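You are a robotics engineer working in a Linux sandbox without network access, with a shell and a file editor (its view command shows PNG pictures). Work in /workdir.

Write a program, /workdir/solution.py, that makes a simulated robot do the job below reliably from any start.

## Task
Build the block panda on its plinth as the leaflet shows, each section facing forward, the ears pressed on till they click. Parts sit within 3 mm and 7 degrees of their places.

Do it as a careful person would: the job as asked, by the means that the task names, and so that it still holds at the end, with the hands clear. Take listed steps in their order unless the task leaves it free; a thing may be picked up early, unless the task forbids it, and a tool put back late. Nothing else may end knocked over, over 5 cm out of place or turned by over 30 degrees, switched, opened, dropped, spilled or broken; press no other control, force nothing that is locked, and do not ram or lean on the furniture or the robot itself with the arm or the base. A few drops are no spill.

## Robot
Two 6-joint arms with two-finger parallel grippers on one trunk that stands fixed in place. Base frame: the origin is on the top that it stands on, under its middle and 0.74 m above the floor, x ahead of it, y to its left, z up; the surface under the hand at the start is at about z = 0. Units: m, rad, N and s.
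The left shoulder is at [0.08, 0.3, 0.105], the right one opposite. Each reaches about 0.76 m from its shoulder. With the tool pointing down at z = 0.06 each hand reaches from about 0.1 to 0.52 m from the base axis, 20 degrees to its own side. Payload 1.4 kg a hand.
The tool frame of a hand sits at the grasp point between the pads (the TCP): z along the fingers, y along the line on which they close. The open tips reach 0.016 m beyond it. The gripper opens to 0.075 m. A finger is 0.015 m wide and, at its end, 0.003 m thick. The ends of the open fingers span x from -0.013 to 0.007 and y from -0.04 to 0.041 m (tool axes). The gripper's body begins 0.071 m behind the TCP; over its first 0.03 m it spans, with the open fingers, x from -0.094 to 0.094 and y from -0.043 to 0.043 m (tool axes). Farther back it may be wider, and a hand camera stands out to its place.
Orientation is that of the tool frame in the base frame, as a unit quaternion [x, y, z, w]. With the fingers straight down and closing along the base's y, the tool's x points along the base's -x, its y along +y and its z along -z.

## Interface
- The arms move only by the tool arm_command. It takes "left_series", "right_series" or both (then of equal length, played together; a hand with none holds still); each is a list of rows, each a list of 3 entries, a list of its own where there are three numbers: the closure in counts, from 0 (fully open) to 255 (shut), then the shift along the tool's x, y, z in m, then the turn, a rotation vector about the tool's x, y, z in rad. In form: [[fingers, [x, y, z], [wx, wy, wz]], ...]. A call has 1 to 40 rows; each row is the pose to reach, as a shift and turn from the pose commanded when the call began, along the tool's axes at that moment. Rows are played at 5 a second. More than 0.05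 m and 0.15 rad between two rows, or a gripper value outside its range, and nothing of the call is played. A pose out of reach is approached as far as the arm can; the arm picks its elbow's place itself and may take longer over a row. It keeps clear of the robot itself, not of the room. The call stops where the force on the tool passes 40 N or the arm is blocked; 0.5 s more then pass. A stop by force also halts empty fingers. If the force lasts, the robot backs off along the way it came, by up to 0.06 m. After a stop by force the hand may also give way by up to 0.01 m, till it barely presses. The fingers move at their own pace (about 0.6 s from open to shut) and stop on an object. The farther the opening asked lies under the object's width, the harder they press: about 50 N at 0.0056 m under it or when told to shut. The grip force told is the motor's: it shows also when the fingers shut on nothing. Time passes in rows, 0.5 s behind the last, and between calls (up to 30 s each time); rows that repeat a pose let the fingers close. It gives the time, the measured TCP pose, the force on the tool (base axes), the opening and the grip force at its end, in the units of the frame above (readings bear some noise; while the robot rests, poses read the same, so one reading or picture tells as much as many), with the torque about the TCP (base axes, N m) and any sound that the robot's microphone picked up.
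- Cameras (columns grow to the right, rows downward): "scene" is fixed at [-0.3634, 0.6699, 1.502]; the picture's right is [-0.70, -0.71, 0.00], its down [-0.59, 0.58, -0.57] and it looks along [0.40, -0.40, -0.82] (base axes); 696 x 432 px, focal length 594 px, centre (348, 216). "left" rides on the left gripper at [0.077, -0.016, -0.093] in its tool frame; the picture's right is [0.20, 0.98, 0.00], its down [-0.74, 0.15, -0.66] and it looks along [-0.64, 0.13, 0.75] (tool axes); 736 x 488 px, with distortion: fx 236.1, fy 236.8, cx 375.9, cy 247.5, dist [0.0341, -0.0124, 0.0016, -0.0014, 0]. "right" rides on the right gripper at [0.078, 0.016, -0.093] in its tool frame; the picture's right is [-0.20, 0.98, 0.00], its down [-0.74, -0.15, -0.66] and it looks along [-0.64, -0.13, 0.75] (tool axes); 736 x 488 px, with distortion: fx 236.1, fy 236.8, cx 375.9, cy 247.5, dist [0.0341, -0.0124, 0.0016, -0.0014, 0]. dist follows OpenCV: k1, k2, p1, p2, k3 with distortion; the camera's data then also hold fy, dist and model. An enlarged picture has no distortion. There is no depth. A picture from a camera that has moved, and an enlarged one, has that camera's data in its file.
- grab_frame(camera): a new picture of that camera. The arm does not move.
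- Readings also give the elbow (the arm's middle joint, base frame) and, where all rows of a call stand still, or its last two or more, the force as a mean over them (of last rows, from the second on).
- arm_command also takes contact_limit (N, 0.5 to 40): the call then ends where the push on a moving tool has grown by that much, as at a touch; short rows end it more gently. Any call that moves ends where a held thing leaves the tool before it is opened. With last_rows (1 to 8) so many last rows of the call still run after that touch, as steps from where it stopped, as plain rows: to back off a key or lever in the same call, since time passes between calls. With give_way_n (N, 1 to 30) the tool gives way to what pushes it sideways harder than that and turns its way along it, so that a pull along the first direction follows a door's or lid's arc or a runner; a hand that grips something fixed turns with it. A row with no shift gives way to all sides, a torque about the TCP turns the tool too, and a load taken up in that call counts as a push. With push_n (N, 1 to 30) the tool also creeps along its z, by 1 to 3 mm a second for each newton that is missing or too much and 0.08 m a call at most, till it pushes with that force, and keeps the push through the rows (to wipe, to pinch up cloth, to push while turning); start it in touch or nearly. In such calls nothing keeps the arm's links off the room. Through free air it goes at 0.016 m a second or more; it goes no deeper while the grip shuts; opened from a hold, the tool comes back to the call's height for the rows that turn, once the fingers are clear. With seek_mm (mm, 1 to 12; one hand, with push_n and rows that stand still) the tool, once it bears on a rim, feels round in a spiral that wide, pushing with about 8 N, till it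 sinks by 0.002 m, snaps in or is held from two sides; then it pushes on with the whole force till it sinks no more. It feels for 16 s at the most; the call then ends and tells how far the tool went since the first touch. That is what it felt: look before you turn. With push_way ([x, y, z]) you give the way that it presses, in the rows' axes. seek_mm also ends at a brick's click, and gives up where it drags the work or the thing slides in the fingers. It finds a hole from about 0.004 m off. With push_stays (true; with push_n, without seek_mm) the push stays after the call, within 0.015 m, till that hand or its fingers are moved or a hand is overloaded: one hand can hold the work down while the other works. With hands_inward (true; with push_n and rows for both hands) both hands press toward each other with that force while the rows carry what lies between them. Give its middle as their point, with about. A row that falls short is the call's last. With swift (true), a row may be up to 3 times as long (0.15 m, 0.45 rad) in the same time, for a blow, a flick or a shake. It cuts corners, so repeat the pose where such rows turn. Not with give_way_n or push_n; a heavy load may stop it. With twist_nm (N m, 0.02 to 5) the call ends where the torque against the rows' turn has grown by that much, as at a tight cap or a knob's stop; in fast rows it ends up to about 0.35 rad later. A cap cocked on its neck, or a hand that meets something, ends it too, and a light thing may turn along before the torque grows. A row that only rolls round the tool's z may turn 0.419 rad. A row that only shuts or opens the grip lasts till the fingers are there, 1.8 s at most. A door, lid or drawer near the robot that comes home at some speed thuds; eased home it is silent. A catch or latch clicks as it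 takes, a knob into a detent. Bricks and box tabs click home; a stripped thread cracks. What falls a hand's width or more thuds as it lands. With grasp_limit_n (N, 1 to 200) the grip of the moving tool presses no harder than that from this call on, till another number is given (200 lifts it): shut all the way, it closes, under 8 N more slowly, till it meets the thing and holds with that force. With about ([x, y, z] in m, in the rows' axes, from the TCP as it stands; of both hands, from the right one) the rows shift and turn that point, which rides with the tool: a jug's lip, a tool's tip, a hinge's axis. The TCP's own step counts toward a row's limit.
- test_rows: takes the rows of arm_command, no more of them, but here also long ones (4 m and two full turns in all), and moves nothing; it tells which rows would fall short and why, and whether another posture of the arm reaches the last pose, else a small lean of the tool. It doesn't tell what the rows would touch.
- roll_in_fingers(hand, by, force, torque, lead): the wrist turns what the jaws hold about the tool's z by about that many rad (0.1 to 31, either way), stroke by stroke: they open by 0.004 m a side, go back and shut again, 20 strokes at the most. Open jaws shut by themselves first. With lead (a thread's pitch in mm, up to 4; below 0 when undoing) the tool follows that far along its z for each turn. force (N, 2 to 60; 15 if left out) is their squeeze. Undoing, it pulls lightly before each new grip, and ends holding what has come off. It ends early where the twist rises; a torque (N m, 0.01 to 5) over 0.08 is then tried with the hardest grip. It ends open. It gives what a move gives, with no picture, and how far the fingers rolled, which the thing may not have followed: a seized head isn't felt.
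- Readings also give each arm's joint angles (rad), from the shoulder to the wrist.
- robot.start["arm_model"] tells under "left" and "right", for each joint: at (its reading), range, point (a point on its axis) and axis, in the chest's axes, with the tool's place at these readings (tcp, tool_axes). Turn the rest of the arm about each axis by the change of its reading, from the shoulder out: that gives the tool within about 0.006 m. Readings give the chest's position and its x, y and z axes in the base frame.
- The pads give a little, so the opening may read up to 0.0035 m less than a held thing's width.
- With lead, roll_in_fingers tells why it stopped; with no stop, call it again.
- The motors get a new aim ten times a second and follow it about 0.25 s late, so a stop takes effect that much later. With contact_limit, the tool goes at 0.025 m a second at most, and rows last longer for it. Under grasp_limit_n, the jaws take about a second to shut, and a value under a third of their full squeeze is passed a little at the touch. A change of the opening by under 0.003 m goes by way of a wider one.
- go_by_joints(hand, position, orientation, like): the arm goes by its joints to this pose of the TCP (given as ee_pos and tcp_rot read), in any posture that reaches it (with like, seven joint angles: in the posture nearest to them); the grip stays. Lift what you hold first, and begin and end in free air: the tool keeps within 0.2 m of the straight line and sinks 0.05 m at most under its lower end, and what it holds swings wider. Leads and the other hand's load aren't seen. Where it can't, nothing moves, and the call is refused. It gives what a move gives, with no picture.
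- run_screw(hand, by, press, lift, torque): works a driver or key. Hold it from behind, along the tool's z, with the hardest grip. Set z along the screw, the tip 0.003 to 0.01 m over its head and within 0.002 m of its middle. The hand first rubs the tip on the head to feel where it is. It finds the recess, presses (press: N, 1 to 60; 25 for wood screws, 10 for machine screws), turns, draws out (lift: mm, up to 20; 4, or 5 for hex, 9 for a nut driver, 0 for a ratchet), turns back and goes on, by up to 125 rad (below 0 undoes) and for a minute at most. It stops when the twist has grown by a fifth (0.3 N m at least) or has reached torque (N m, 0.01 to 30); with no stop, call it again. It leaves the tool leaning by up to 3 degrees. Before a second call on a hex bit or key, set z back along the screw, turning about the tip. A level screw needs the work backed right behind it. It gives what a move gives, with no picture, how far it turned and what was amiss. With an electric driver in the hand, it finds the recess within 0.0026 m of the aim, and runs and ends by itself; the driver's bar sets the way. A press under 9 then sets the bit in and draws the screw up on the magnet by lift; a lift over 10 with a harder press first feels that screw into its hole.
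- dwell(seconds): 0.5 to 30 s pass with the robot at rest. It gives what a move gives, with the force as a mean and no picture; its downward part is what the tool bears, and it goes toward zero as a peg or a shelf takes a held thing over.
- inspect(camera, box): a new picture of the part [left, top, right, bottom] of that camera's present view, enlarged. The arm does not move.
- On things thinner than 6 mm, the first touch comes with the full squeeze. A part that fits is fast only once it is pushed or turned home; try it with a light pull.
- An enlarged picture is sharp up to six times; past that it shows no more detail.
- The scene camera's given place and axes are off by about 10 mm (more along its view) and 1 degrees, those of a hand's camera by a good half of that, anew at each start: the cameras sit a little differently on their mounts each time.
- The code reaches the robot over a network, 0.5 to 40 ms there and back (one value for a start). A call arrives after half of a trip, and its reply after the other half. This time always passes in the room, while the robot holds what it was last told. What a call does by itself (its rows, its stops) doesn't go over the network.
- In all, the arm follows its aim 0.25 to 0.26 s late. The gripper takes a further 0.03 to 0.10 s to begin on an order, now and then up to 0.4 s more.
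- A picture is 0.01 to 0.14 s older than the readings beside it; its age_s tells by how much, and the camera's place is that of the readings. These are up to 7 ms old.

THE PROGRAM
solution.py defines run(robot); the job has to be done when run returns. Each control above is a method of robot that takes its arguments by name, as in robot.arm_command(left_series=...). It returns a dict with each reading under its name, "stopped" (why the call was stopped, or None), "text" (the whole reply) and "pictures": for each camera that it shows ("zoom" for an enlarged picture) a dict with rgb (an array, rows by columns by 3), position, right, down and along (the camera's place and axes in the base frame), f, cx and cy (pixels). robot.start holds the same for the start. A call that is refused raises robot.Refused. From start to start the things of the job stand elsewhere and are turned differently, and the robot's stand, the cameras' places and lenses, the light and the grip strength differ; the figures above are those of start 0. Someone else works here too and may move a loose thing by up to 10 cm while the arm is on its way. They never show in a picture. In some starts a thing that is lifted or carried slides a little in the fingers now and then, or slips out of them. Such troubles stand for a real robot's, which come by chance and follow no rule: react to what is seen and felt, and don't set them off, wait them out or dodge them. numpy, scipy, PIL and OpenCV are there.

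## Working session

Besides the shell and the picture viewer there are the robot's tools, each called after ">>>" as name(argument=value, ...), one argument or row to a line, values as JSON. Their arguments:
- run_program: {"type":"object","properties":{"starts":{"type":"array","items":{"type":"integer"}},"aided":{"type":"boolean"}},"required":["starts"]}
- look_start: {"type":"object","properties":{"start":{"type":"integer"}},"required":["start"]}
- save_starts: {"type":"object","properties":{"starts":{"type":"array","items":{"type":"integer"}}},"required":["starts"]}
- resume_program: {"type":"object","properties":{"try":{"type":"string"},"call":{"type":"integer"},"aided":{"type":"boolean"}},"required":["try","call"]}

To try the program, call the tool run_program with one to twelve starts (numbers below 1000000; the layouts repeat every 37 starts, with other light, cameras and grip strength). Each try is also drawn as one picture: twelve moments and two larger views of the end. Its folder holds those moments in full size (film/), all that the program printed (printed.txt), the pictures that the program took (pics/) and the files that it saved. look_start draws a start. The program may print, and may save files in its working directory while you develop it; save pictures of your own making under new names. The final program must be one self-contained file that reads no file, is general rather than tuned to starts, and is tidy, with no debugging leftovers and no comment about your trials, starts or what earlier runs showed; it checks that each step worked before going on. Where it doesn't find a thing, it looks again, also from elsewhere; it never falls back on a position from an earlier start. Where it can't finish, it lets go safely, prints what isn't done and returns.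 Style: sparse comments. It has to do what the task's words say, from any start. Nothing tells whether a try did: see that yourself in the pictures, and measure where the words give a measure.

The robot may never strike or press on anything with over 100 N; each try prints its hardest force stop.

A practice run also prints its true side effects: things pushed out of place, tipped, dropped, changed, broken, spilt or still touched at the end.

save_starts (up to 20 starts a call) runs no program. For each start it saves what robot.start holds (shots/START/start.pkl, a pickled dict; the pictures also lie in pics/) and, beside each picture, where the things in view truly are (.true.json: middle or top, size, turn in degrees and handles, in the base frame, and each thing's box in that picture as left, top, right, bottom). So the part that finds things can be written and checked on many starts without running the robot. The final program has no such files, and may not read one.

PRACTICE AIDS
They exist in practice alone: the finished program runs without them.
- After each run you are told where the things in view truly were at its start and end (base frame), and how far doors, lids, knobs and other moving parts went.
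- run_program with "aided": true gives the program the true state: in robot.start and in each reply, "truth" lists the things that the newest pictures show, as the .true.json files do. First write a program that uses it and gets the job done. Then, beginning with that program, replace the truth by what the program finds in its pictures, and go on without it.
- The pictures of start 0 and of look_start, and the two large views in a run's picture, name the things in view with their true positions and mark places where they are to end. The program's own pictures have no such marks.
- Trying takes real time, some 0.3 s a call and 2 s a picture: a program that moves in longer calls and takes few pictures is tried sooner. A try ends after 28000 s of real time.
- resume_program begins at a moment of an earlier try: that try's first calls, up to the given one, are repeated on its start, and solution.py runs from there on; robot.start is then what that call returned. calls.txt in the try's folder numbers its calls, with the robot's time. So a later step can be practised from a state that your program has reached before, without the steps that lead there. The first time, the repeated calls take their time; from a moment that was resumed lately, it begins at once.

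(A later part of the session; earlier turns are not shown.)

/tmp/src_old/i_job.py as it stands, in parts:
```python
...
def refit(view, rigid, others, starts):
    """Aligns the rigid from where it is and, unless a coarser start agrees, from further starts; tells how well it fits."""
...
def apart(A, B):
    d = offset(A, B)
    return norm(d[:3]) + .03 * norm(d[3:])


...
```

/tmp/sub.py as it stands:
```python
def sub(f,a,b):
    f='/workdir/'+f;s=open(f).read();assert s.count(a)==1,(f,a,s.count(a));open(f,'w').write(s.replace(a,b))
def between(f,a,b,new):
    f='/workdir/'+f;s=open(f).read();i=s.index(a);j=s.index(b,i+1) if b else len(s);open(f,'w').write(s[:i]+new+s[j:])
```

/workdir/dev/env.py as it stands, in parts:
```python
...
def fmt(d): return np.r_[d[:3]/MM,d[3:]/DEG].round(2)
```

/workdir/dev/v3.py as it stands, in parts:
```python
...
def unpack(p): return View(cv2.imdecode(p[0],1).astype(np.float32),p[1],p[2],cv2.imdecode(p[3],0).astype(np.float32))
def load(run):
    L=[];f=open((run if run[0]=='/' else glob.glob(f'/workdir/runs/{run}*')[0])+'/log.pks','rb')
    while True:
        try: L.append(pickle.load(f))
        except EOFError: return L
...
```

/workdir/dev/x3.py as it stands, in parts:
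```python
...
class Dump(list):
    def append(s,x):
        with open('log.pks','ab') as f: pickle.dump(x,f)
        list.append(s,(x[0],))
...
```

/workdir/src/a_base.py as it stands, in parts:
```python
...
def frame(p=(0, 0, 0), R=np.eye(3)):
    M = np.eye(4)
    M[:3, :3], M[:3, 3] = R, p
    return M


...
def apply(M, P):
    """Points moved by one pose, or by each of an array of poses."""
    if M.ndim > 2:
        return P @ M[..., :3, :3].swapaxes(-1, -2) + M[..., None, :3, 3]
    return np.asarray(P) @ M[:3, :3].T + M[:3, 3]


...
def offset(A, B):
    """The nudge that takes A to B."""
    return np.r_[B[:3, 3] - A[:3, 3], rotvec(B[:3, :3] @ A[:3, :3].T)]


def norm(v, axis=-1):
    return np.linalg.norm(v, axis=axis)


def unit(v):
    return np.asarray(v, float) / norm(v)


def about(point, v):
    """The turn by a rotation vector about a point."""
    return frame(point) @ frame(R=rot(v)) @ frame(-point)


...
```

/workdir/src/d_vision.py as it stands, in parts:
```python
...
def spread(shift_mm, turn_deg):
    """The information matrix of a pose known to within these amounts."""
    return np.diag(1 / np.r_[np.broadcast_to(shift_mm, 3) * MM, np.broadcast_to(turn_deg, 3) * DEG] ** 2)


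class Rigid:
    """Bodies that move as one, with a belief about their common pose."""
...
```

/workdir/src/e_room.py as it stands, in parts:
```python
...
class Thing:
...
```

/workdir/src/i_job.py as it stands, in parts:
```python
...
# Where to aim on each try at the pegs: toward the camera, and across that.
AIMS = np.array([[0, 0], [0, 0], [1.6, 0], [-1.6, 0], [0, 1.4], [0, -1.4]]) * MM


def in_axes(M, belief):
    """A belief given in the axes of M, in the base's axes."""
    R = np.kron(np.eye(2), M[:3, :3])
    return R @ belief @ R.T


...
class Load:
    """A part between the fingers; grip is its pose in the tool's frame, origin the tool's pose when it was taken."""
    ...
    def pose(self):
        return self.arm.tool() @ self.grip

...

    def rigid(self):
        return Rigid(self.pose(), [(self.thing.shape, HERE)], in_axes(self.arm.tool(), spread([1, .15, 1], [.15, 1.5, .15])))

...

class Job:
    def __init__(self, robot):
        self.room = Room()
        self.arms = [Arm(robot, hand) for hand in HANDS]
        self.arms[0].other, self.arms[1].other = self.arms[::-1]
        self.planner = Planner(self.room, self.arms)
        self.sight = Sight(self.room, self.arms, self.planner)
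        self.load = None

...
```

```bash
cd /workdir; cat dev/launch.py dev/env.py dev/sub.py dev/x2.py dev/x3.py dev/v3.py; ls runs | tr '\n' ' '; df -h /workdir | tail -1
```

```text
LAST=15;RESUME=None;exec(open('/workdir/dev/env.py').read());exec(open('/workdir/dev/x3.py').read())
import glob,sys,pickle,os,time,json
os.environ["OPENBLAS_NUM_THREADS"]="1"
for _f in sorted(glob.glob('/workdir/src/*.py')): exec(compile(open(_f).read(),_f,'exec'),globals())
np.set_printoptions(precision=4,suppress=True,linewidth=170)
NAMES={'weighted plinth':'plinth','hip section':'hip','belly section':'belly','panda arm':'arm','panda leg':'leg','panda foot':'foot','shoulder section':'shoulder','panda scarf':'scarf','snout section':'snout','eye section':'eyes','head top':'head','panda ear':'ear'}
def true_pose(t):
    k=NAMES[t['name']];s=SHAPES[k];M=frame(t['centre'])@turn(2,t['yaw']*DEG)
    hz=(s.lo[2]+s.hi[2]+(PEG_HEIGHT if len(s.pegs) else 0))/2
    return k,M@shift(-s.middle[0],-s.middle[1],-hz)
def pic_view(c):
    K=np.array([[c['f'],0,c['cx']],[0,c.get('fy',c['f']),c['cy']],[0,0,1]]);rgb=c['rgb']
    if 'dist' in c: rgb=cv2.undistort(rgb,K,np.array(c['dist']))
    return View(rgb,K,frame(c['position'],Rotation.from_matrix(np.c_[c['right'],c['down'],c['along']]).as_matrix()))
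def overlay(view,bodies,fine=True,gam=.7,col=(255,0,255),mode='body'):
    d=Drawing(view,bodies,fine);g=d.group[d.face]
    if mode=='body': g=(d.body[d.face]+1)*64+d.colour[g]*2+(d.kind[g]==0)*(g>0)
    g=g.astype(np.uint16);e=cv2.dilate(g,np.ones((2,2)))!=cv2.erode(g,np.ones((2,2)))
    o=((view.rgb/255.)**gam*255).astype(np.uint8);o[e]=o[e]*.35+np.array(col)*.65;return o
def sheet(ims,n=4,path='/workdir/m.png',size=None):
    if size: ims=[cv2.resize(i,size,interpolation=cv2.INTER_AREA) for i in ims]
    ims=ims+[ims[0]*0]*(-len(ims)%n)
    cv2.imwrite(path,np.vstack([np.hstack(ims[i:i+n]) for i in range(0,len(ims),n)])[...,::-1])
def label(im,s,y=18):
    im=np.ascontiguousarray(im);cv2.putText(im,s,(4,y),0,.55,(0,0,0),3);cv2.putText(im,s,(4,y),0,.55,(255,255,0),1);return im
def fmt(d): return np.r_[d[:3]/MM,d[3:]/DEG].round(2)
def sub(f,a,b):
    f='/workdir/'+f;s=open(f).read();assert s.count(a)==1,(f,a,s.count(a));open(f,'w').write(s.replace(a,b))
def between(f,a,b,new):
    f='/workdir/'+f;s=open(f).read();i=s.index(a);j=s.index(b,i+1) if b else len(s);open(f,'w').write(s[:i]+new+s[j:])
exec(open('/workdir/dev/lay.py').read())
import re,traceback
LOG=[]
def start_no(): return int(re.search(r'start(\d+)',os.getcwd()).group(1))
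def wrap(cls,name,after):
    f=getattr(cls,name) if cls else globals()[name]
    def g(*a,**k):
        t=time.time();r=f(*a,**k);after(r,time.time()-t,*a,**k);return r
    if cls: setattr(cls,name,g)
    else: globals()[name]=g
def pack(v): return (np.clip(v.rgb,0,255).astype(np.uint8),v.K,v.pose.copy(),v.valid>.5)
def kind_of(s): return next((k for k in SHAPES if SHAPES[k] is s),None)
def on_guess(r,dt,view,*a): 
    LOG.append(('guess',pack(view),a[:5],[(kind_of(s),M) for s,M in a[5]],a[6],[(g.score,g.kind,g.rigid.pose,tuple(g.match)) for g in r]))
    say(' guess %d %.1fs'%(len(LOG)-1,dt),'tipped'*(len(a[3])>1),a[0][:2].round(2),[(g.kind,round(g.score),np.round(g.match[:3],2).tolist()) for g in r[:2]])
def say(*a):
    with open('detail.txt','a') as f: print(*a,file=f)
wrap(None,'guesses',on_guess)
wrap(Sight,'overview',lambda r,dt,s,arm: LOG.append(('frame',pack(r),arm.hand,arm.reading,[(t.kind,t.pose) for t in s.room.things])))
wrap(Sight,'forget',lambda r,dt,s,t: say('FORGET',t.kind,t.middle()))
wrap(Sight,'second_look',lambda r,dt,s,t: say('second look',t.kind,round(t.lead)))
wrap(Arm,'find_mount',lambda r,dt,arm,views: LOG.append(('mount',[pack(v) for v in views],arm.mount,arm.gap)))
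wrap(Sight,'travel',lambda r,dt,s,arm,q,*a,**k: say('travel %.1fs'%dt,arm.hand,arm.tool()[:3,3].round(2),fmt(offset(arm.tool(q),arm.tool())).round(1)))
def compare(room):
    T=[true_pose(t) for t in layout(start_no()%37) if t['name'] in NAMES];out=[];E=[]
    for t in room.things:
        k,M=min(T,key=lambda a:norm(apply(a[1],SHAPES[a[0]].middle)-t.middle()));d=min([offset(M@W,t.pose) for W in [HERE]+[HALF_TURN]*(k in SYMMETRIC)],key=lambda d:norm(d[3:]))
        if k!=t.kind or norm(d[:3])>.02 or norm(d[3:])>6*DEG: out.append((t.kind,k,t.middle().round(2).tolist(),fmt(d).round().tolist()))
        else: E.append(fmt(d))
    print('n',len(room.things),'max err',abs(np.array(E)).max(0).round(1),'bad',out)
def run(robot):
    open('detail.txt','w');t0=time.time()
    arms=[Arm(robot,h) for h in HANDS];room=Room()
    for a,b in zip(arms,arms[::-1]): a.other=b
    S=Sight(room,arms,Planner(room,arms))
    try:
        S.survey()
        compare(room);print('views',sum(l[0]=='frame' for l in LOG),'real %.0f'%(time.time()-t0),S.missing(),[(a.offsets/DEG).round(1) for a in arms])
        for s in S.sightings: say(s.arm.hand,s.thing.kind,fmt(offset(s.thing.pose,s.arm.camera(s.reading)@s.relative)))
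    except Exception: traceback.print_exc(file=sys.stdout)
    pickle.dump(LOG,open('log.pkl','wb'))
_run=run
exec(open('/workdir/dev/x2.py').read().split("def ru"+"n(")[0])
class Dump(list):
    def append(s,x):
        with open('log.pks','ab') as f: pickle.dump(x,f)
        list.append(s,(x[0],))
LOG=Dump()
def pack(v): return (cv2.imencode('.jpg',np.clip(v.rgb,0,255).astype(np.uint8),[1,98,cv2.IMWRITE_JPEG_SAMPLING_FACTOR,cv2.IMWRITE_JPEG_SAMPLING_FACTOR_444])[1],v.K,v.pose.copy(),cv2.imencode('.png',np.uint8(v.valid>.5))[1])
class Counted:
    def __init__(s,r): s.r=r;s.n=0;s.start=r.start;s.Refused=r.Refused
    def __getattr__(s,k):
        def f(**a): s.n+=1;return getattr(s.r,k)(**a)
        return f
def on_play(r,dt,arm,path,**o):
    R=arm.reply;say('  play',arm.hand[0],len(path),{k:np.round(v,1).tolist() for k,v in o.items()} or '','err',fmt(offset(arm.tool(path[-1]),arm.tool())).round(1),'F',np.round(R[arm.hand+'_ft_force']),'gap %.1f'%(arm.gap/MM),'STOP '+r[:70] if r else '',{k:v for k,v in R.items() if k not in KEYS and 'allow' not in k and 'mean f' not in k and 'stopped' not in k} or '')
wrap(Arm,'play',on_play)
wrap(Job,'see_stack',lambda r,dt,job,arm,thing,n,first=False: say(' see %.1fs'%dt,thing.kind,fmt(offset(HERE,inv(r[1])@r[0])).round(1),'own',fmt(offset(job.room.place(n),r[1]))[[0,1,2,5]].round(1)))
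_refit=refit
def refit(view,rigid,others,starts,*a):
    p=rigid.pose;t=time.time();r=_refit(view,rigid,others,starts,*a)
    LOG.append(('refit',pack(view),[(kind_of(s),M) for s,M in rigid.placed()+others],len(rigid.bodies),p,rigid.pose,rigid.belief));say('  refit %d %.1fs'%(len(LOG)-1,time.time()-t),kind_of(rigid.bodies[0][0]),np.round(r[:3],2),fmt(offset(p,rigid.pose)).round(1))
    return r
wrap(Planner,'next_move',lambda p,dt,*a: say('PLAN %.1fs'%dt,p and (p.thing.kind,p.arm.hand,p.final,CARES.index(p.care),round(p.hold['width']/MM),'tilt',round(tilt_of(p.thing.pose@p.hold['pose'])/DEG),round(tilt_of(p.goal@p.hold['pose'])/DEG))))
wrap(Job,'take',lambda r,dt,job,p: say(' grip',fmt(offset(inv(p.hold['pose']),job.load.grip))))
wrap(Sight,'admit',lambda r,dt,s,arm,g,lead: say('ADMIT',g.kind,r.middle().round(3),round(min(lead,1e6)),'' if r.upright() else 'TIPPED'))
NT=[]
Trouble.__init__=lambda s,m: (Exception.__init__(s,m),say('TROUBLE',m),NT.append(m))[0]
def save(job):
    r=job.room;st=dict(call=ROBOT.n,things=[(t.kind,t.pose,t.step,t.lead,t.looks) for t in r.things],room=(r.mat,r.leaflet,r.floor),arms=[(a.offsets,a.mount,a.gains,a.counts,a.K,a.size) for a in job.arms],wanted=job.sight.wanted)
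    pickle.dump(st,open('state%d.pkl'%ROBOT.n,'wb'));say('STATE call',ROBOT.n,'built',len(r.built()),'t',round(job.arms[0].reply['time']),round(job.arms[1].reply['time']))
def restore(S):
    st=pickle.load(open(RESUME,'rb'));r=S.room
    for k,p,s,l,n in st['things']:
        t=Thing(k,p);t.step,t.lead,t.looks=s,l,n;r.things.append(t)
        if k=='plinth': r.plinth=t
    r.mat,r.leaflet,r.floor=st['room'];S.wanted=st['wanted'];S.learning=False;ROBOT.n=st['call']
    for a,x in zip(S.arms,st['arms']): a.offsets,a.mount,a.gains,a.counts,a.K,a.size=x;a.take_in(a.reply)
_adv=Job.advance
def advance(job,n):
    save(job)
    if n>LAST or len(NT)>14: raise KeyError('last')
    return _adv(job,n)
Job.advance=advance
if RESUME: Sight.survey=restore
else: wrap(Sight,'survey',lambda r,dt,S: (compare(S.room),print('survey views',sum(l[0]=='frame' for l in LOG),'real %.0f'%dt)))
def run(robot):
    global KEYS,ROBOT
    open('detail.txt','w');open('log.pks','w');t0=time.time();KEYS=set(robot.start)|{'stopped'};ROBOT=Counted(robot)
    if RESUME:
        d=pickle.load(open('/workdir/shots/0/start.pkl','rb'));ROBOT.start=dict(robot.start,pictures=d['pictures'])
    try: _run(ROBOT)
    except Exception: traceback.print_exc(limit=-4,file=sys.stdout)
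    print('real %.0f'%(time.time()-t0),'calls',ROBOT.n)
wrap(Arm,'may_reach',lambda r,dt,arm,q: dt>.05 and say('  reach',arm.hand[0],r))
_rec=Job.recover
def recover(job,t):
    if not isinstance(t,Trouble): NT.append(t);traceback.print_exception(t,limit=-3,file=sys.stdout)
    if len(NT)>14: raise KeyError('last')
    return _rec(job,t)
Job.recover=recover
exec(open('/workdir/dev/env.py').read())
def unpack(p): return View(cv2.imdecode(p[0],1).astype(np.float32),p[1],p[2],cv2.imdecode(p[3],0).astype(np.float32))
def load(run):
    L=[];f=open((run if run[0]=='/' else glob.glob(f'/workdir/runs/{run}*')[0])+'/log.pks','rb')
    while True:
        try: L.append(pickle.load(f))
        except EOFError: return L
if sys.argv[0].endswith('v3.py'):
  L=load(sys.argv[1]);ims=[];sz=int(sys.argv[2])
  for n in [int(a) for a in sys.argv[3:]]:
    l=L[abs(n)];v=unpack(l[1]);v.rgb*=(.6+.4*v.valid[...,None]);k=sz/v.size[0];v=v.scaled(k) 
    B=[(SHAPES[k],M) for k,M in l[2]] if l[0]=='refit' else [(SHAPES[g[1]],g[2]) for g in l[5][:1]] if l[0]=='guess' else [(SHAPES[k],M) for k,M in l[4]]
    o=overlay(v,B if n>=0 and B else [(SHAPES['ear'],shift(z=-9))],False)
    ims.append(label(cv2.resize(o,(sz,sz*o.shape[0]//o.shape[1])),f'{n}'))
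  h=max(len(i) for i in ims);sheet([np.pad(i,((0,h-len(i)),(0,0),(0,0))) for i in ims],min(len(ims),max(1,1500//sz)))
002_start1 003_start1 004_start1 005_start11 005_start9 006_start14 006_start15 006_start16 006_start3 006_start5 006_start6 007_start1 008_start1 009_start0 010_start0 011_start0 011_start8 012_start0 013_start0 013_start1 014_start0 014_start1 015_start0 015_start1 016_start0 016_start1 017_start11 017_start2 017_start8 017_start9 018_start11 019_start0 019_start11 020_start13 020_start5 020_start8 020_start9 fake /dev/vda        252G  5.3G   76G   7% /
```

```bash
cd /workdir; grep -n "refit 1[34][0-9]\|refit 2[01][0-9]\|TROUBLE" runs/020_start5/detail.txt | cut -c1-220 | head -70
```

```text
192:TROUBLE the right arm was stopped on its way
325:  refit 132 0.4s arm [1.04 0.85 0.41] [-1.3 -1.4 -0.6 -0.2  0.2  0.1]
326:TROUBLE a part has been moved
389:  refit 145 0.3s arm [1.04 0.83 0.46] [-0.4 -0.7 -0.3 -0.1 -0.   0. ]
396:  refit 146 1.4s arm [0.97 0.73 0.33] [ 0.1  0.7 -1.2 -0.7  0.7  0.1]
400:  refit 147 0.7s plinth [0.94 0.99 0.29] [ 0.8 -2.   1.3 -0.4  0.3 -0.2]
401:  refit 148 3.1s arm [ 1.01  0.88 -0.01] [ 0.1  0.9 -2.5  5.4 -0.3  0.2]
402:TROUBLE the arm is not where it should be
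410:  refit 149 0.3s arm [1.05 0.8  0.47] [ 0.3 -0.7 -0.2 -0.1  0.6  0.5]
542:TROUBLE the right arm was stopped on its way
550:TROUBLE something is in the way of the arm
650:  refit 200 0.6s plinth [0.78 0.98 0.31] [-0.   0.2 -0.1  0.   0.   0.1]
651:  refit 201 0.9s leg [0.96 1.   0.32] [-0.1 -0.  -0.4  0.1  0.6 -0. ]
654:  refit 202 0.5s plinth [0.76 0.98 0.31] [-0.5  0.6 -1.1 -0.1  0.   0.1]
655:  refit 203 0.7s leg [0.96 0.99 0.47] [-0.1 -0.   0.   0.   0.  -0. ]
659:  refit 204 1.5s plinth [0.82 0.99 0.28] [ 0.4 -0.3  1.6  0.  -0.1 -0. ]
660:  refit 205 1.0s leg [1.05 0.99 0.41] [ 0.8 -1.1  1.8 -0.1  0.6 -0.2]
668:  refit 207 0.3s foot [1.06 0.95 0.47] [ 1.1 -0.5 -1.  -1.1 -1.2 -0.6]
673:  refit 208 0.2s foot [0.92 0.98 0.53] [ 1.4 -0.5  1.  -0.4 -0.2 -0.8]
677:  refit 209 0.8s plinth [0.9  0.98 0.31] [-1.2  0.4  2.7 -0.4  0.2  0.6]
678:  refit 210 2.1s foot [ 0.94  0.88 -0.  ] [-0.2  0.  -0.3  0.   0.9 -0. ]
679:TROUBLE the foot is not where it should be
686:TROUBLE something is in the way of the foot
694:TROUBLE something is in the way of the foot
702:TROUBLE something is in the way of the foot
713:  refit 211 0.4s foot [1.05 0.94 0.51] [-0.3  0.1 -5.9 -0.1  0.8  0.1]
716:  refit 212 1.3s plinth [0.97 0.98 0.43] [-3.3 -1.4 -1.4  0.5  0.6 -0.1]
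723:  refit 215 0.3s foot [1.06 0.96 0.53] [ 2.   2.9 -1.7  1.5 -0.7  0.3]
730:  refit 216 0.2s foot [0.91 0.95 0.54] [ 1.1  1.5  1.7  0.5 -0.3  0.4]
734:  refit 217 1.2s plinth [0.98 0.99 0.31] [ 1.2  2.8 -1.8  0.  -0.5 -0.1]
735:  refit 218 0.7s foot [0.94 0.99 0.55] [ 0.  -0.2 -0.1 -0.4  0.   0. ]
738:  refit 219 1.1s plinth [0.97 0.99 0.3 ] [-0.   0.6  0.1  0.   0.1 -0. ]
818:TROUBLE the left arm was stopped on its way
844:TROUBLE the left arm was stopped on its way
870:TROUBLE the right arm was stopped on its way
952:TROUBLE a part has been moved
973:TROUBLE a part has been moved
1148:TROUBLE the ear has slipped out of the fingers
```

```bash
cd /workdir; python dev/v3.py 020_start5 700 148 210; sed -n 385,410p runs/020_start5/detail.txt | cut -c1-200; sed -n 662,714p runs/020_start5/detail.txt | cut -c1-200
```

```text
  reach r True
PLAN 20.0s ('arm', 'right', True, 0, 48, 'tilt', -12, -13)
  play r 13  err [-1.3  0.4 -0.1  0.4  0.2 -0.2] F [0. 0. 2.] gap 57.3  
travel 4.1s right [ 0.46 -0.25  0.09] [-1.3  0.4 -0.1  0.4  0.2 -0.2]
  refit 145 0.3s arm [1.04 0.83 0.46] [-0.4 -0.7 -0.3 -0.1 -0.   0. ]
  play r 2 {'contact_limit': 20} err [-0.7 -0.7 -0.  -0.4  0.1  0.1] F [5. 2. 1.] gap 57.3  
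  play r 11 {'contact_limit': 12} err [ 1.8 -0.5  2.2 -0.1 -0.5  0.1] F [3. 1. 3.] gap 57.3  
  play r 2 {'contact_limit': 12} err [ 1.1 -0.1  1.5 -0.3 -0.   0.1] F [-3. -1.  4.] gap 57.3  
  play r 2 {'contact_limit': 12} err [ 1.1 -0.7  1.2 -0.2 -0.   0. ] F [2. 2. 6.] gap 57.3  
  play r 3  err [ 1.7  0.9 -0.5  0.  -0.7  0.1] F [-2.  0.  3.] gap 47.6  
  play r 4  err [-4.1 -0.1 -4.8  0.1  1.2 -0. ] F [ 2.  1. -0.] gap 47.6  
  refit 146 1.4s arm [0.97 0.73 0.33] [ 0.1  0.7 -1.2 -0.7  0.7  0.1]
 grip [-1.88 -0.13  2.08 -0.6   0.55 -0.22]
  play r 20  err [ 1.4 -0.4  3.4  0.7 -0.1 -0.2] F [-5. -6. -2.] gap 47.6  
travel 14.1s right [ 0.39 -0.04  0.07] [ 1.4 -0.4  3.4  0.7 -0.1 -0.2]
  refit 147 0.7s plinth [0.94 0.99 0.29] [ 0.8 -2.   1.3 -0.4  0.3 -0.2]
  refit 148 3.1s arm [ 1.01  0.88 -0.01] [ 0.1  0.9 -2.5  5.4 -0.3  0.2]
TROUBLE the arm is not where it should be
  play r 4  err [ 0.4  0.4  0.6  0.1 -0.1  0. ] F [-2. -2. -1.] gap 47.6  
  play r 23  err [ 0.4 -0.6 -0.5 -0.  -0.   0.1] F [0. 1. 1.] gap 47.6  
travel 10.2s right [ 0.24 -0.08  0.06] [ 0.4 -0.6 -0.5 -0.  -0.   0.1]
  play r 3 {'contact_limit': 20} err [ 0.4  0.2 -0.2 -0.  -0.   0.1] F [-0. -0.  1.] gap 47.6  
  play r 6 {'contact_limit': 12} err [-3.3  0.4  4.9  0.3  0.9 -0.1] F [ 2.  0. 10.] gap 47.6  
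  play r 3  err [ 1.5  0.6 -5.2 -0.3 -0.5  0.1] F [2. 0. 0.] gap 58.5  
  play r 7  err [ 1.1  0.2 -0.7 -0.  -0.1 -0. ] F [ 2.  0. -1.] gap 58.5  
  refit 149 0.3s arm [1.05 0.8  0.47] [ 0.3 -0.7 -0.2 -0.1  0.6  0.5]
STATE call 496 built 7 t 353 647
PLAN 0.1s ('foot', 'left', True, 0, 32, 'tilt', 30, 30)
  play r 15  err [-1.1  3.2 -0.2 -0.1  0.1  0.4] F [2. 2. 1.] gap 42.5  {'stops so far': '1, the hardest at 40 N'}
travel 3.9s right [ 0.22 -0.43  0.25] [-1.1  3.2 -0.2 -0.1  0.1  0.4]
  play l 21  err [-1.5 -1.2  5.5 -0.1 -0.1  0.2] F [ 1. -0.  1.] gap 40.6  {'stops so far': '1, the hardest at 40 N'}
travel 8.4s left [0.59 0.19 0.06] [-1.5 -1.2  5.5 -0.1 -0.1  0.2]
  refit 207 0.3s foot [1.06 0.95 0.47] [ 1.1 -0.5 -1.  -1.1 -1.2 -0.6]
  play l 3 {'contact_limit': 20} err [ 1.2  0.3 -2.7  0.  -0.  -0.4] F [-4.  2. -1.] gap 40.6  {'stops so far': '1, the hardest at 40 N'}
  play l 4 {'contact_limit': 12} err [-0.2  0.4  1.  -0.1  0.  -0.2] F [2. 0. 1.] gap 40.6  {'stops so far': '1, the hardest at 40 N'}
  play l 3  err [-0.4 -0.5 -1.8  0.1 -0.1 -0. ] F [ 4. -1.  1.] gap 31.6  {'stops so far': '1, the hardest at 40 N'}
  play l 4  err [ 1.7 -1.4  0.5 -0.  -0.1 -0.1] F [-0.  0. -2.] gap 31.6  {'stops so far': '1, the hardest at 40 N'}
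  refit 208 0.2s foot [0.92 0.98 0.53] [ 1.4 -0.5  1.  -0.4 -0.2 -0.8]
 grip [-1.62  0.31  0.8   0.61 -0.38  0.59]
  play l 20  err [ 0.9 -0.6  1.2 -0.2  0.2  0.5] F [-3.  5. -2.] gap 31.2  {'stops so far': '1, the hardest at 40 N'}
travel 6.1s left [ 0.32 -0.08  0.09] [ 0.9 -0.6  1.2 -0.2  0.2  0.5]
  refit 209 0.8s plinth [0.9  0.98 0.31] [-1.2  0.4  2.7 -0.4  0.2  0.6]
  refit 210 2.1s foot [ 0.94  0.88 -0.  ] [-0.2  0.  -0.3  0.   0.9 -0. ]
TROUBLE the foot is not where it should be
  play l 4  err [0. 0. 0. 0. 0. 0.] F [-1.  2. -0.] gap 31.2  {'stops so far': '1, the hardest at 40 N'}
  play l 18  err [ 0.4  0.6 -1.3  0.5 -0.   0.2] F [ 2. -3.  0.] gap 31.2  {'stops so far': '1, the hardest at 40 N'}
travel 5.6s left [ 0.24 -0.05  0.06] [ 0.4  0.6 -1.3  0.5 -0.   0.2]
  play l 3 {'contact_limit': 20} err [-0.9 -0.5  0.7 -0.1 -0.1 -0.3] F [-0.  0.  1.] gap 31.2  {'stops so far': '1, the hardest at 40 N'}
  play l 6 {'contact_limit': 12} err [-1.2 -0.9 12.8 -0.3  0.4 -0.4] F [-3.  3. -1.] gap 31.2 STOP stopped in row 4 (left hand): the force on the tool changed by as much {'stops so far': '1, the harde
  play l 6 {'contact_limit': 19} err [-0.6 -1.2 13.2 -0.7  0.8  0.4] F [-0.  2.  1.] gap 31.2 STOP stopped in row 5 (left hand): the force on the tool changed by as much {'stops so far': '1, the harde
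TROUBLE something is in the way of the foot
  play l 4  err [-0.1 -0.1 -0.2  0.3 -0.5  0. ] F [ 0. -1.  2.] gap 31.2  {'stops so far': '1, the hardest at 40 N'}
  play l 4  err [-0.7  0.5 -1.1  0.2 -0.4 -0.1] F [ 1.  0. -1.] gap 31.2  {'stops so far': '1, the hardest at 40 N'}
  play l 11  err [ 0.5 -1.2  2.1  0.5  0.2 -0.2] F [-0. -1.  1.] gap 31.2  {'stops so far': '1, the hardest at 40 N'}
travel 2.8s left [0.26 0.04 0.06] [ 0.5 -1.2  2.1  0.5  0.2 -0.2]
  play l 3 {'contact_limit': 20} err [ 1.3  1.   0.5 -0.1 -0.3  0.1] F [ 0. -1.  0.] gap 31.2  {'stops so far': '1, the hardest at 40 N'}
  play l 6 {'contact_limit': 12} err [ 0.6  1.6 12.4 -0.1 -0.3  0. ] F [-3.  2.  2.] gap 31.2 STOP stopped in row 3 (left hand): the force on the tool changed by as much {'stops so far': '1, the harde
  play l 6 {'contact_limit': 19} err [ 0.6  1.6 11.3  0.  -0.2  0. ] F [-3.  3.  2.] gap 31.2 STOP stopped in row 5 (left hand): the force on the tool changed by as much {'stops so far': '1, the harde
TROUBLE something is in the way of the foot
  play l 4  err [ 0.8 -1.   0.1  0.   0.  -0. ] F [-3.  2.  3.] gap 31.2  {'stops so far': '1, the hardest at 40 N'}
  play l 4  err [ 0.   1.2 -2.4  0.1  0.  -0.1] F [ 0. -1. -1.] gap 31.2  {'stops so far': '1, the hardest at 40 N'}
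  play l 23  err [-0.4  0.   1.3 -0.2  0.4 -0.1] F [ 1. -2.  2.] gap 31.2  {'stops so far': '1, the hardest at 40 N'}
travel 5.1s left [0.33 0.08 0.06] [-0.4  0.   1.3 -0.2  0.4 -0.1]
  play l 3 {'contact_limit': 20} err [ 0.6 -0.5  0.7  0.   0.1  0.3] F [ 0. -0.  1.] gap 31.2  {'stops so far': '1, the hardest at 40 N'}
  play l 6 {'contact_limit': 12} err [ 0.2  1.4 12.4  0.2 -0.7  0. ] F [-2.  2.  0.] gap 31.2 STOP stopped in row 4 (left hand): the force on the tool changed by as much {'stops so far': '1, the harde
  play l 6 {'contact_limit': 19} err [ 0.6  1.3 11.8  0.3 -0.4 -0.2] F [-1.  2.  2.] gap 31.2 STOP stopped in row 5 (left hand): the force on the tool changed by as much {'stops so far': '1, the harde
TROUBLE something is in the way of the foot
  play l 4  err [-0.3 -0.9  0.2 -0.2  0.5  0.2] F [-2.  3.  0.] gap 31.2  {'stops so far': '1, the hardest at 40 N'}
  play l 4  err [ 0.7 -0.7 -3.   0.1  0.1  0. ] F [-2.  3. -1.] gap 31.2  {'stops so far': '1, the hardest at 40 N'}
  play l 16  err [ 0.2  0.5  4.4 -0.  -0.   0.3] F [ 2. -2.  1.] gap 31.2  {'stops so far': '1, the hardest at 40 N'}
travel 3.7s left [0.41 0.06 0.06] [ 0.2  0.5  4.4 -0.  -0.   0.3]
  play l 3 {'contact_limit': 20} err [-2.1  1.  -2.   0.   0.2  0.3] F [ 1. -1.  0.] gap 31.2  {'stops so far': '1, the hardest at 40 N'}
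  play l 2 {'contact_limit': 20} err [ 0.7 -1.1 -0.4 -0.2 -0.3 -0.1] F [-3.  2. -1.] gap 31.2  {'stops so far': '1, the hardest at 40 N'}
  play l 6 {'contact_limit': 12} err [ 0.7 -0.4 10.8 -0.1 -0.2 -0.3] F [-3.  2.  1.] gap 31.2 STOP stopped in row 4 (left hand): the force on the tool changed by as much {'stops so far': '1, the harde
  play l 5 {'contact_limit': 19} err [ 0.4 -1.6 10.1 -0.5 -0.2 -0.5] F [-3.  2.  1.] gap 31.2 STOP stopped in row 5 (left hand): the force on the tool changed by as much {'stops so far': '1, the harde
  play l 3  err [ 0.2 -0.1  0.1 -0.  -0.   0. ] F [-0. -0.  0.] gap 42.1  {'stops so far': '1, the hardest at 40 N'}
  play l 4  err [ 0.3 -0.2 -3.2  0.   0.   0. ] F [ 0.  0. -1.] gap 42.1  {'stops so far': '1, the hardest at 40 N'}
  refit 211 0.4s foot [1.05 0.94 0.51] [-0.3  0.1 -5.9 -0.1  0.8  0.1]
  play l 9  err [-2.1  0.7  0.4 -0.1 -0.1  0.5] F [-5.  4. -3.] gap 74.9  {'stops so far': '1, the hardest at 40 N'}
```

View /workdir/m.png

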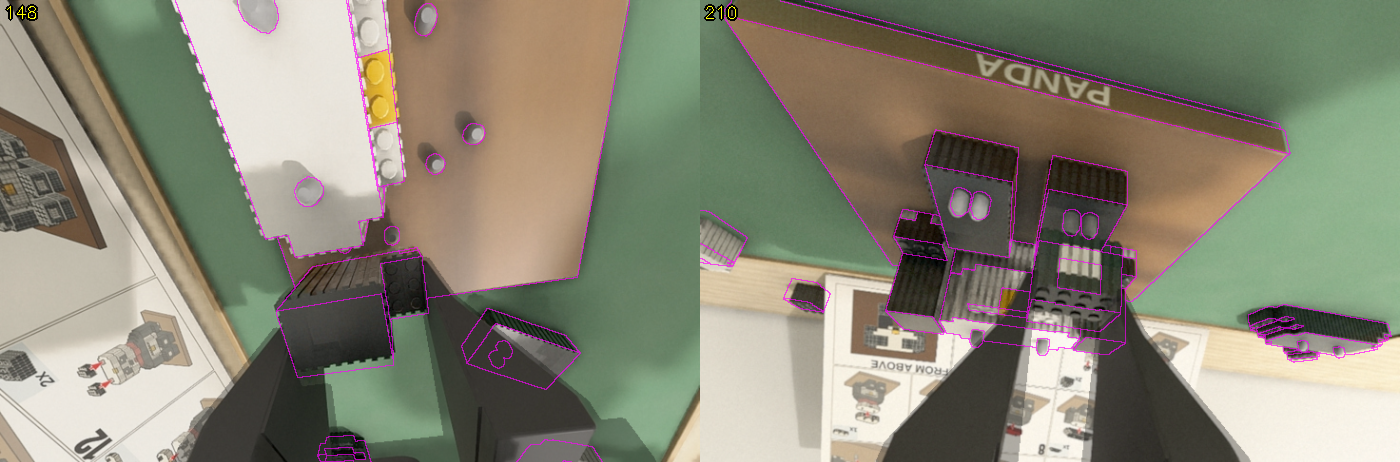

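```bash
cd /workdir; cat > /tmp/e1.py <<'EOF'
exec(open('/workdir/dev/sub.py').read())
between('src/i_job.py','    def rigid(self):','class Job:','''    def rigid(self, slide=1., swing=1.5, skew=.15):
        """The part where it is thought to be, with so much doubt along the pads and across them."""
        belief = spread([slide, skew, slide], [skew, swing, skew])
        return Rigid(self.pose(), [(self.thing.shape, HERE)], in_axes(self.arm.tool(), belief))

    def fit(self, view, others, *doubt):
        """Finds the part in the fingers, in which it may have slid or swung; gives it and how well it fits."""
        tool, part, loose = self.arm.tool(), self.rigid(*doubt), self.rigid(8, 12, .3)
        m = refit(view, part, others, [], 0)
        if m.edges < .3:
            pad, across = apply(tool, PAD), tool[:3, 1]
            level = unit(np.cross(across, UP))
            slips = [frame(np.cross(across, level) * down * MM + level * aside * MM) @ about(pad, across * angle * DEG)
                     for down, aside, angle in SLIPS]
            other = refit(view, loose, others, [offset(loose.pose, slip @ loose.pose) for slip in slips], 1)
            if other.edges > m.edges + .04:
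                part, m = loose, other
        self.grip = inv(tool) @ part.pose
        return m


''')
sub('src/i_job.py','''[0, -1.4]]) * MM
''','''[0, -1.4]]) * MM
# How a part may have moved in the fingers: down and aside in mm, and its swing in degrees.
SLIPS = [(4, 0, 0), (8, 0, 0), (13, 0, 0), (-5, 0, 0), (3, 5, 0), (3, -5, 0), (3, 0, 14), (3, 0, -14)]
''')
EOF
python /tmp/e1.py
cat > dev/t15.py <<'EOF'
exec(open('/workdir/dev/v3.py').read())
run=sys.argv[1];L=load(run);st=pickle.load(open(sorted(glob.glob(f'/workdir/runs/{run}*/state*.pkl'))[0],'rb'))
rng=np.random.default_rng(0);sel=[int(a) for a in sys.argv[2:]]
class A: pass
n=0
for i,l in enumerate(L):
    if l[0]!='refit' or l[3]!=1 or (sel and i not in sel): continue
    w,V=np.linalg.eigh(l[6][:3,:3])
    if abs(w[-1]**-.5-.15*MM)>1e-6: continue
    n+=1
    if not sel and n%5: continue
    v=unpack(l[1]);tool=max((v.pose@inv(a[1]) for a in st['arms']),key=lambda T:abs(T[:3,1]@V[:,-1]))
    a=A();a.tool=lambda:tool;a.gap=.03;kind=l[2][0][0];others=[(SHAPES[k],M) for k,M in l[2][1:]]
    out=[]
    for d in ([0] if sel else [0,3,8,12]):
        th=Thing(kind,(l[4] if sel else l[5]));y=tool[:3,1];up=unit(UP-y*(y@UP));th.pose=frame(up*d*MM)@about(apply(tool,PAD),y*rng.normal()*3*DEG*(d>0))@th.pose
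        ld=Load(a,th,tool,0);t=time.time();m=ld.fit(v,others);e=fmt(offset(l[5],ld.pose()))
        out.append('%.2f %s %.0fs'%(m.edges,e.round(1) if sel else '%.1f/%.1f'%(norm(e[:3]),norm(e[3:])),time.time()-t))
    print(i,kind,' | '.join(out),flush=True)
EOF
python dev/t15.py 020_start5 148 210; (python dev/t15.py 020_start5 > /tmp/o1 & python dev/t15.py 020_start8 > /tmp/o2; wait); cat /tmp/o1 /tmp/o2
```

```text
148 arm 0.35 [ 0.3  0.4 -2.   2.4 -0.5  0.4] 8s
210 foot 0.45 [ 0.4 -0.  -5.3  0.3 -2.4 -0.1] 6s
117 belly 0.30 1.4/2.2 6s | 0.30 1.3/2.2 6s | 0.30 1.5/2.3 8s | 0.30 1.5/2.3 11s
156 arm 0.49 0.0/0.0 1s | 0.49 0.2/0.1 1s | 0.36 3.0/0.5 1s | 0.49 0.0/0.1 6s
177 arm 0.43 0.1/0.0 1s | 0.42 0.4/0.5 1s | 0.43 0.2/0.1 6s | 0.43 0.1/0.1 6s
192 leg 0.49 0.1/0.1 1s | 0.49 0.2/0.2 1s | 0.42 3.1/2.4 1s | 0.49 0.1/0.1 7s
218 foot 0.54 0.0/0.0 1s | 0.54 0.1/0.1 1s | 0.54 0.1/0.1 5s | 0.54 0.1/0.0 5s
240 foot 0.44 0.1/0.0 1s | 0.43 0.9/0.7 1s | 0.39 3.5/2.2 1s | 0.44 0.1/0.1 5s
289 scarf 0.38 0.0/0.0 1s | 0.38 0.1/0.0 1s | 0.38 0.1/0.1 1s | 0.38 0.0/0.1 9s
320 snout 0.35 0.0/0.0 1s | 0.33 0.5/0.2 2s | 0.35 0.1/0.0 8s | 0.34 0.1/0.1 11s
335 eyes 0.32 0.0/0.0 1s | 0.32 0.1/0.0 1s | 0.32 0.1/0.1 9s | 0.32 0.1/0.1 7s
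350 head 0.29 0.0/0.0 3s | 0.29 0.1/0.1 4s | 0.29 0.1/0.2 4s | 0.29 0.0/0.0 4s
365 ear 0.31 0.0/0.0 1s | 0.31 0.9/1.1 1s | 0.32 0.1/0.1 4s | 0.32 0.2/0.3 4s
77 belly 0.33 0.0/0.0 2s | 0.33 0.1/0.0 2s | 0.34 0.0/0.0 9s | 0.33 0.0/0.0 10s
92 arm 0.44 0.2/0.1 1s | 0.43 0.6/0.3 1s | 0.31 2.3/1.4 1s | 0.44 0.3/0.2 8s
123 leg 0.56 0.1/0.0 1s | 0.55 0.4/0.8 1s | 0.55 0.1/0.1 6s | 0.56 0.0/0.1 8s
138 leg 0.55 0.0/0.0 1s | 0.55 0.2/0.1 1s | 0.50 1.8/2.2 1s | 0.40 4.3/3.2 4s
158 foot 0.61 0.0/0.0 1s | 0.60 0.2/0.2 1s | 0.61 0.2/0.1 5s | 0.61 0.0/0.1 6s
173 shoulder 0.34 0.1/0.1 1s | 0.34 1.1/1.3 7s | 0.34 0.9/1.0 8s | 0.34 0.2/0.2 10s
194 scarf 0.33 0.1/0.1 1s | 0.33 0.0/0.1 1s | 0.34 0.2/0.3 6s | 0.34 0.2/0.3 7s
214 eyes 0.37 0.0/0.1 1s | 0.36 0.1/0.1 1s | 0.32 2.0/2.1 3s | 0.37 0.1/0.1 7s
234 ear 0.32 1.9/5.9 4s | 0.32 1.9/5.9 4s | 0.33 1.9/5.8 4s | 0.32 1.8/5.6 4s
```

```bash
cd /workdir; cat > /tmp/e1.py <<'EOF'
exec(open('/workdir/dev/sub.py').read())
sub('src/i_job.py','''        if m.edges < .3:
''','''        if m.edges < .3 or apart(part.pose, loose.pose) > 2 * MM:
''')
sub('src/i_job.py','''            other = refit(view, loose, others, [offset(loose.pose, slip @ loose.pose) for slip in slips], 1)
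            if other.edges > m.edges + .04:
''','''            starts = [offset(loose.pose, pose) for pose in (part.pose, *slips @ loose.pose)]
            other = refit(view, loose, others, starts, 1)
            if other.edges > m.edges + .01:
''')
EOF
python /tmp/e1.py
(python dev/t15.py 020_start5 > /tmp/o1 & python dev/t15.py 020_start8 > /tmp/o2; wait); cat /tmp/o1 /tmp/o2; grep -n -B3 -A8 "refit 117 " runs/020_start5/detail.txt | cut -c1-150
```

```text
117 belly 0.30 1.4/2.2 6s | 0.30 1.3/2.2 7s | 0.30 1.5/2.3 8s | 0.30 1.5/2.3 11s
156 arm 0.49 0.0/0.0 1s | 0.49 0.2/0.1 4s | 0.49 0.0/0.1 4s | 0.49 0.0/0.1 6s
177 arm 0.43 0.1/0.0 1s | 0.42 0.4/0.5 5s | 0.43 0.2/0.1 6s | 0.43 0.1/0.1 7s
192 leg 0.49 0.1/0.1 1s | 0.49 0.2/0.2 5s | 0.49 0.4/0.1 5s | 0.49 0.1/0.1 6s
218 foot 0.54 0.0/0.0 1s | 0.54 0.1/0.1 4s | 0.54 0.1/0.1 5s | 0.54 0.1/0.0 7s
240 foot 0.44 0.1/0.0 1s | 0.43 0.9/0.7 5s | 0.44 0.1/0.1 6s | 0.44 0.1/0.1 5s
289 scarf 0.38 0.0/0.0 1s | 0.38 0.1/0.0 4s | 0.38 0.1/0.1 5s | 0.38 0.0/0.1 8s
320 snout 0.35 0.0/0.0 1s | 0.33 0.5/0.2 7s | 0.35 0.1/0.0 7s | 0.35 0.1/0.0 14s
335 eyes 0.32 0.0/0.0 1s | 0.32 0.1/0.0 7s | 0.32 0.1/0.1 11s | 0.32 0.1/0.1 11s
350 head 0.29 0.0/0.0 4s | 0.29 0.1/0.1 4s | 0.29 0.1/0.2 4s | 0.29 0.0/0.0 5s
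365 ear 0.31 0.0/0.0 1s | 0.31 0.9/1.1 4s | 0.32 0.1/0.1 4s | 0.32 0.2/0.3 4s
77 belly 0.33 0.0/0.0 1s | 0.33 0.1/0.0 5s | 0.34 0.0/0.0 7s | 0.33 0.0/0.0 8s
92 arm 0.44 0.2/0.1 1s | 0.43 0.6/0.3 5s | 0.43 0.1/0.6 6s | 0.44 0.3/0.2 7s
123 leg 0.56 0.1/0.0 1s | 0.55 0.4/0.8 6s | 0.55 0.1/0.1 6s | 0.56 0.0/0.1 8s
138 leg 0.55 0.0/0.0 1s | 0.55 0.2/0.1 7s | 0.53 0.5/0.1 5s | 0.40 4.3/3.2 4s
158 foot 0.61 0.0/0.0 1s | 0.60 0.2/0.2 4s | 0.61 0.2/0.1 4s | 0.61 0.0/0.1 7s
173 shoulder 0.34 0.1/0.1 1s | 0.34 1.1/1.3 10s | 0.34 1.1/1.3 10s | 0.34 0.2/0.2 11s
194 scarf 0.33 0.1/0.1 1s | 0.33 0.0/0.1 4s | 0.34 0.2/0.3 6s | 0.34 0.2/0.3 7s
214 eyes 0.37 0.0/0.1 1s | 0.36 0.1/0.1 5s | 0.37 0.1/0.1 9s | 0.37 0.1/0.1 7s
234 ear 0.32 1.9/5.9 4s | 0.32 1.9/5.9 4s | 0.33 1.9/5.8 4s | 0.32 1.8/5.6 5s
250-  play r 15  err [-1.4  2.6 -0.3  0.5 -0.2  0.2] F [0. 0. 0.] gap 47.6  
251-travel 5.8s right [ 0.39 -0.11  0.1 ] [-1.4  2.6 -0.3  0.5 -0.2  0.2]
252-  refit 116 1.4s plinth [0.81 0.95 0.23] [ 4.1  3.8 -1.4 -0.1 -0.4 -0.1]
253:  refit 117 2.2s belly [1.01 0.98 0.19] [ 0.1  0.5 -3.4  1.9 -0.1  0.2]
254- see 5.4s belly [ 0.4 -5.2 20.7  0.   4.5  0.7] own [ 0.1  0.2  0.  -0.1]
255-  play r 3 {'contact_limit': 20} err [-0.2 -1.4 -1.2 -0.1 -0.1 -0.1] F [-2. -1. -1.] gap 47.6  
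256-  play r 2 {'contact_limit': 20} err [ 0.3 -0.1 -0.1 -0.1 -0.1  0. ] F [-2. -2. -3.] gap 47.6  
257-  refit 118 1.1s plinth [0.8  0.96 0.26] [-1.   1.2  0.  -0.1 -0.   0.3]
258-  refit 119 0.6s belly [0.99 0.98 0.36] [ 0.   0.1 -0.3  0.1 -0.1  0.2]
259- see 3.3s belly [ 1.4  1.4 13.1  0.2  0.  -0.3] own [0.2 0.2 0.  0.1]
260-  play r 2 {'contact_limit': 20} err [ 0.1 -0.3  0.  -0.   0.2 -0.2] F [ 2.  1. -0.] gap 47.6  
261-  refit 120 0.7s plinth [0.79 0.96 0.25] [ 0.2 -0.4  0.4  0.1 -0.  -0.1]
```

```bash
cd /workdir; for r in runs/01[679]* runs/020*; do echo $r; grep -h "^PLAN\|^ grip" $r/detail.txt | python -c "
import sys,re,numpy as np
k=None;out=[]
for l in sys.stdin:
    if l.startswith('PLAN'): k=re.findall(r\"'(\w+)'\",l)[:2]
    else:
        v=np.array(l.split('[')[1].split(']')[0].split(),float);out.append('%s%s %.1f %.1f %.1f'%(k[0][:3],k[1][0],v[1],v[3],v[5]))
print(' | '.join(out))"; done
```

```text
runs/016_start0
hipl 0.3 -0.8 -0.3 | belr -0.2 -0.1 -0.2 | armr -0.2 -0.3 -0.3 | arml -0.3 0.6 0.5 | legr -0.2 0.0 0.1 | legl 0.2 -0.3 -0.1 | legl 0.3 -1.2 -0.2 | fool 0.1 -0.2 -0.1 | foor -0.3 0.3 -0.1 | foor -0.2 0.1 -0.1 | shol -0.0 0.1 0.2 | scar -0.2 0.2 -0.1 | snol -0.0 -0.3 0.0 | eyer -0.1 -0.3 0.3 | eyer -0.2 0.1 -0.2 | hear 0.0 -0.4 -0.3 | earr -0.2 0.6 0.2 | earl 0.1 -0.1 0.3
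runs/016_start1
hipl 0.3 -0.0 -0.1 | belr -0.1 -0.0 -0.3 | armr -0.2 -0.1 -0.3 | armr -0.0 -0.1 -0.1 | legr -0.1 0.1 0.0 | legr -0.1 -0.0 -0.1 | foor -0.2 0.3 0.0 | foor -0.1 0.1 -0.1 | shol 0.3 -0.0 -0.4 | scal 0.4 -0.3 -0.4 | scal 0.1 0.0 -0.1 | scal 0.2 -0.0 -0.1 | snol 0.5 -0.4 0.0 | eyer 0.2 -0.4 -0.2 | hear -0.2 0.3 -0.2 | hear -0.0 -0.2 -0.2 | earr 0.1 -0.5 -0.3 | earr 0.1 -0.8 -0.8
runs/017_start11
hipl 1.2 -1.3 0.4 | belr -0.3 -0.1 -0.5 | bell 0.5 0.2 0.1 | arml 0.8 0.2 0.7 | armr -0.3 -0.1 -0.8 | legl 0.6 0.1 -0.0 | legl 0.6 0.2 0.7 | legl 1.0 -0.6 -0.4 | fool 0.9 -1.2 -0.6 | fool 0.5 -0.2 0.8 | shol 0.5 0.1 0.4 | scal 0.5 0.4 0.1 | snol 0.2 0.1 0.2 | eyer -0.5 0.3 -0.3 | hear -0.2 -0.5 -0.2 | heal 0.5 -0.2 -0.1 | earl 0.9 -0.7 0.5 | earr -0.1 -0.4 -0.8
runs/017_start2
hipl 0.3 0.1 0.1 | bell 0.7 -0.6 0.1 | arml 0.7 -0.2 0.3 | armr -0.2 0.1 -0.1 | legr 0.5 0.3 -0.6 | legl 0.3 0.1 -0.1 | fool 0.5 0.4 1.0 | foor -0.4 0.1 -0.4 | shol 0.7 -0.0 -0.2 | scar 0.0 -0.7 -0.5 | snol 0.1 0.0 -0.2 | snol 0.5 -0.6 0.2 | eyer -0.4 1.4 -1.4 | eyer -0.2 -0.3 -0.5 | hear -0.1 -0.4 -0.4 | earl 0.2 0.2 0.3 | earl 0.5 -0.0 0.7
runs/017_start8
hipr -0.3 -0.3 -0.3 | belr -0.3 -0.1 -0.3 | arml 0.1 0.1 -0.2
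runs/017_start9
hipr 0.1 0.1 0.0
runs/019_start0

runs/019_start11

runs/020_start13
hipl -0.1 0.0 0.0 | bell -0.0 -0.1 -0.1 | arml -0.1 0.2 -0.2 | arml 0.4 -0.7 -0.2 | arml -0.2 0.6 0.2 | legl 0.4 -1.3 -1.9 | legl 0.5 -1.5 -0.6 | legl 0.1 -0.1 -0.4 | fool 0.3 -0.1 -0.1 | fool 0.1 0.4 0.1 | shol -0.2 0.6 -0.1 | scar -0.4 0.1 -0.0 | scal 0.2 -0.4 -0.1 | snol 0.2 0.0 0.0 | snol -0.0 -0.2 -0.3 | eyel 0.2 -0.3 -0.3 | hear -0.4 0.1 0.1 | heal -0.1 0.3 -0.2 | earl 0.1 0.3 0.1 | earl -0.1 1.0 0.4 | earl -0.0 0.5 0.1 | earl 0.1 0.2 -0.0
runs/020_start5
hipr -0.2 -0.0 -0.1 | hipl 0.6 -0.5 0.0 | belr -0.1 -0.2 -0.1 | armr -0.1 -0.6 -0.2 | armr 0.1 -0.3 -0.3 | armr -0.7 0.3 -0.4 | armr -0.4 0.2 -0.3 | legr -0.3 0.3 -0.2 | legr -0.2 0.1 -0.8 | fool 0.3 0.6 0.6 | foor -0.2 -0.1 -0.3 | foor 3.5 -15.8 -0.7 | foor -0.2 -0.0 -0.7 | shol 0.3 0.5 0.1 | shol 0.4 0.2 -0.8 | shor 0.5 -1.0 -0.3 | shor -0.1 -0.2 -0.1 | scar -0.1 -0.6 -0.6 | snol 0.4 0.1 0.5 | eyer -0.0 -0.5 -0.1 | hear -0.4 0.9 -0.1 | earr -0.2 0.2 -0.2 | earl 0.6 -0.2 -0.1
runs/020_start8
hipr -0.2 -0.1 -0.1 | belr -0.1 -0.2 -0.0 | arml 0.1 -0.0 -0.0 | armr 2.6 -4.6 -2.9 | arml 0.1 -0.1 0.1 | arml -0.1 0.5 -0.0 | legr -0.3 -0.1 0.2 | legl -0.0 -0.0 0.3 | fool 0.0 0.4 0.1 | fool 0.2 0.1 0.6 | shol -0.1 0.3 0.5 | scar -0.1 -0.0 -0.4 | snor -0.2 -0.1 -0.1 | eyer 0.0 -0.5 0.1 | hear -0.2 -0.1 -0.1 | earr 3.6 -6.0 -3.0 | earl 0.2 -0.3 -0.2 | earr 1.6 -0.9 -2.8 | earl 0.4 -0.0 0.8
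runs/020_start9
hipr -0.1 -0.1 -0.1 | belr -1.7 9.2 6.6 | belr -0.0 -0.3 -0.3 | arml 0.2 -0.1 -0.2 | armr -0.2 0.0 0.1 | legl 0.0 0.0 0.1 | legr -0.1 -0.4 -0.1 | legr -0.2 0.1 -0.4 | fool 0.2 -0.1 -0.2 | foor -0.1 -0.2 -0.2 | shol 0.2 -0.1 -0.1 | scar 0.0 -0.3 0.0 | snol 0.1 -0.2 -0.1 | eyer -0.1 0.1 -0.1 | hear -0.2 -0.1 0.3 | hear 0.1 -0.4 0.0 | earl 0.4 -1.1 -0.4 | earr -0.1 -0.2 0.2grep: runs/019_start0/detail.txt: No such file or directory
grep: runs/019_start11/detail.txt: No such file or directory
```

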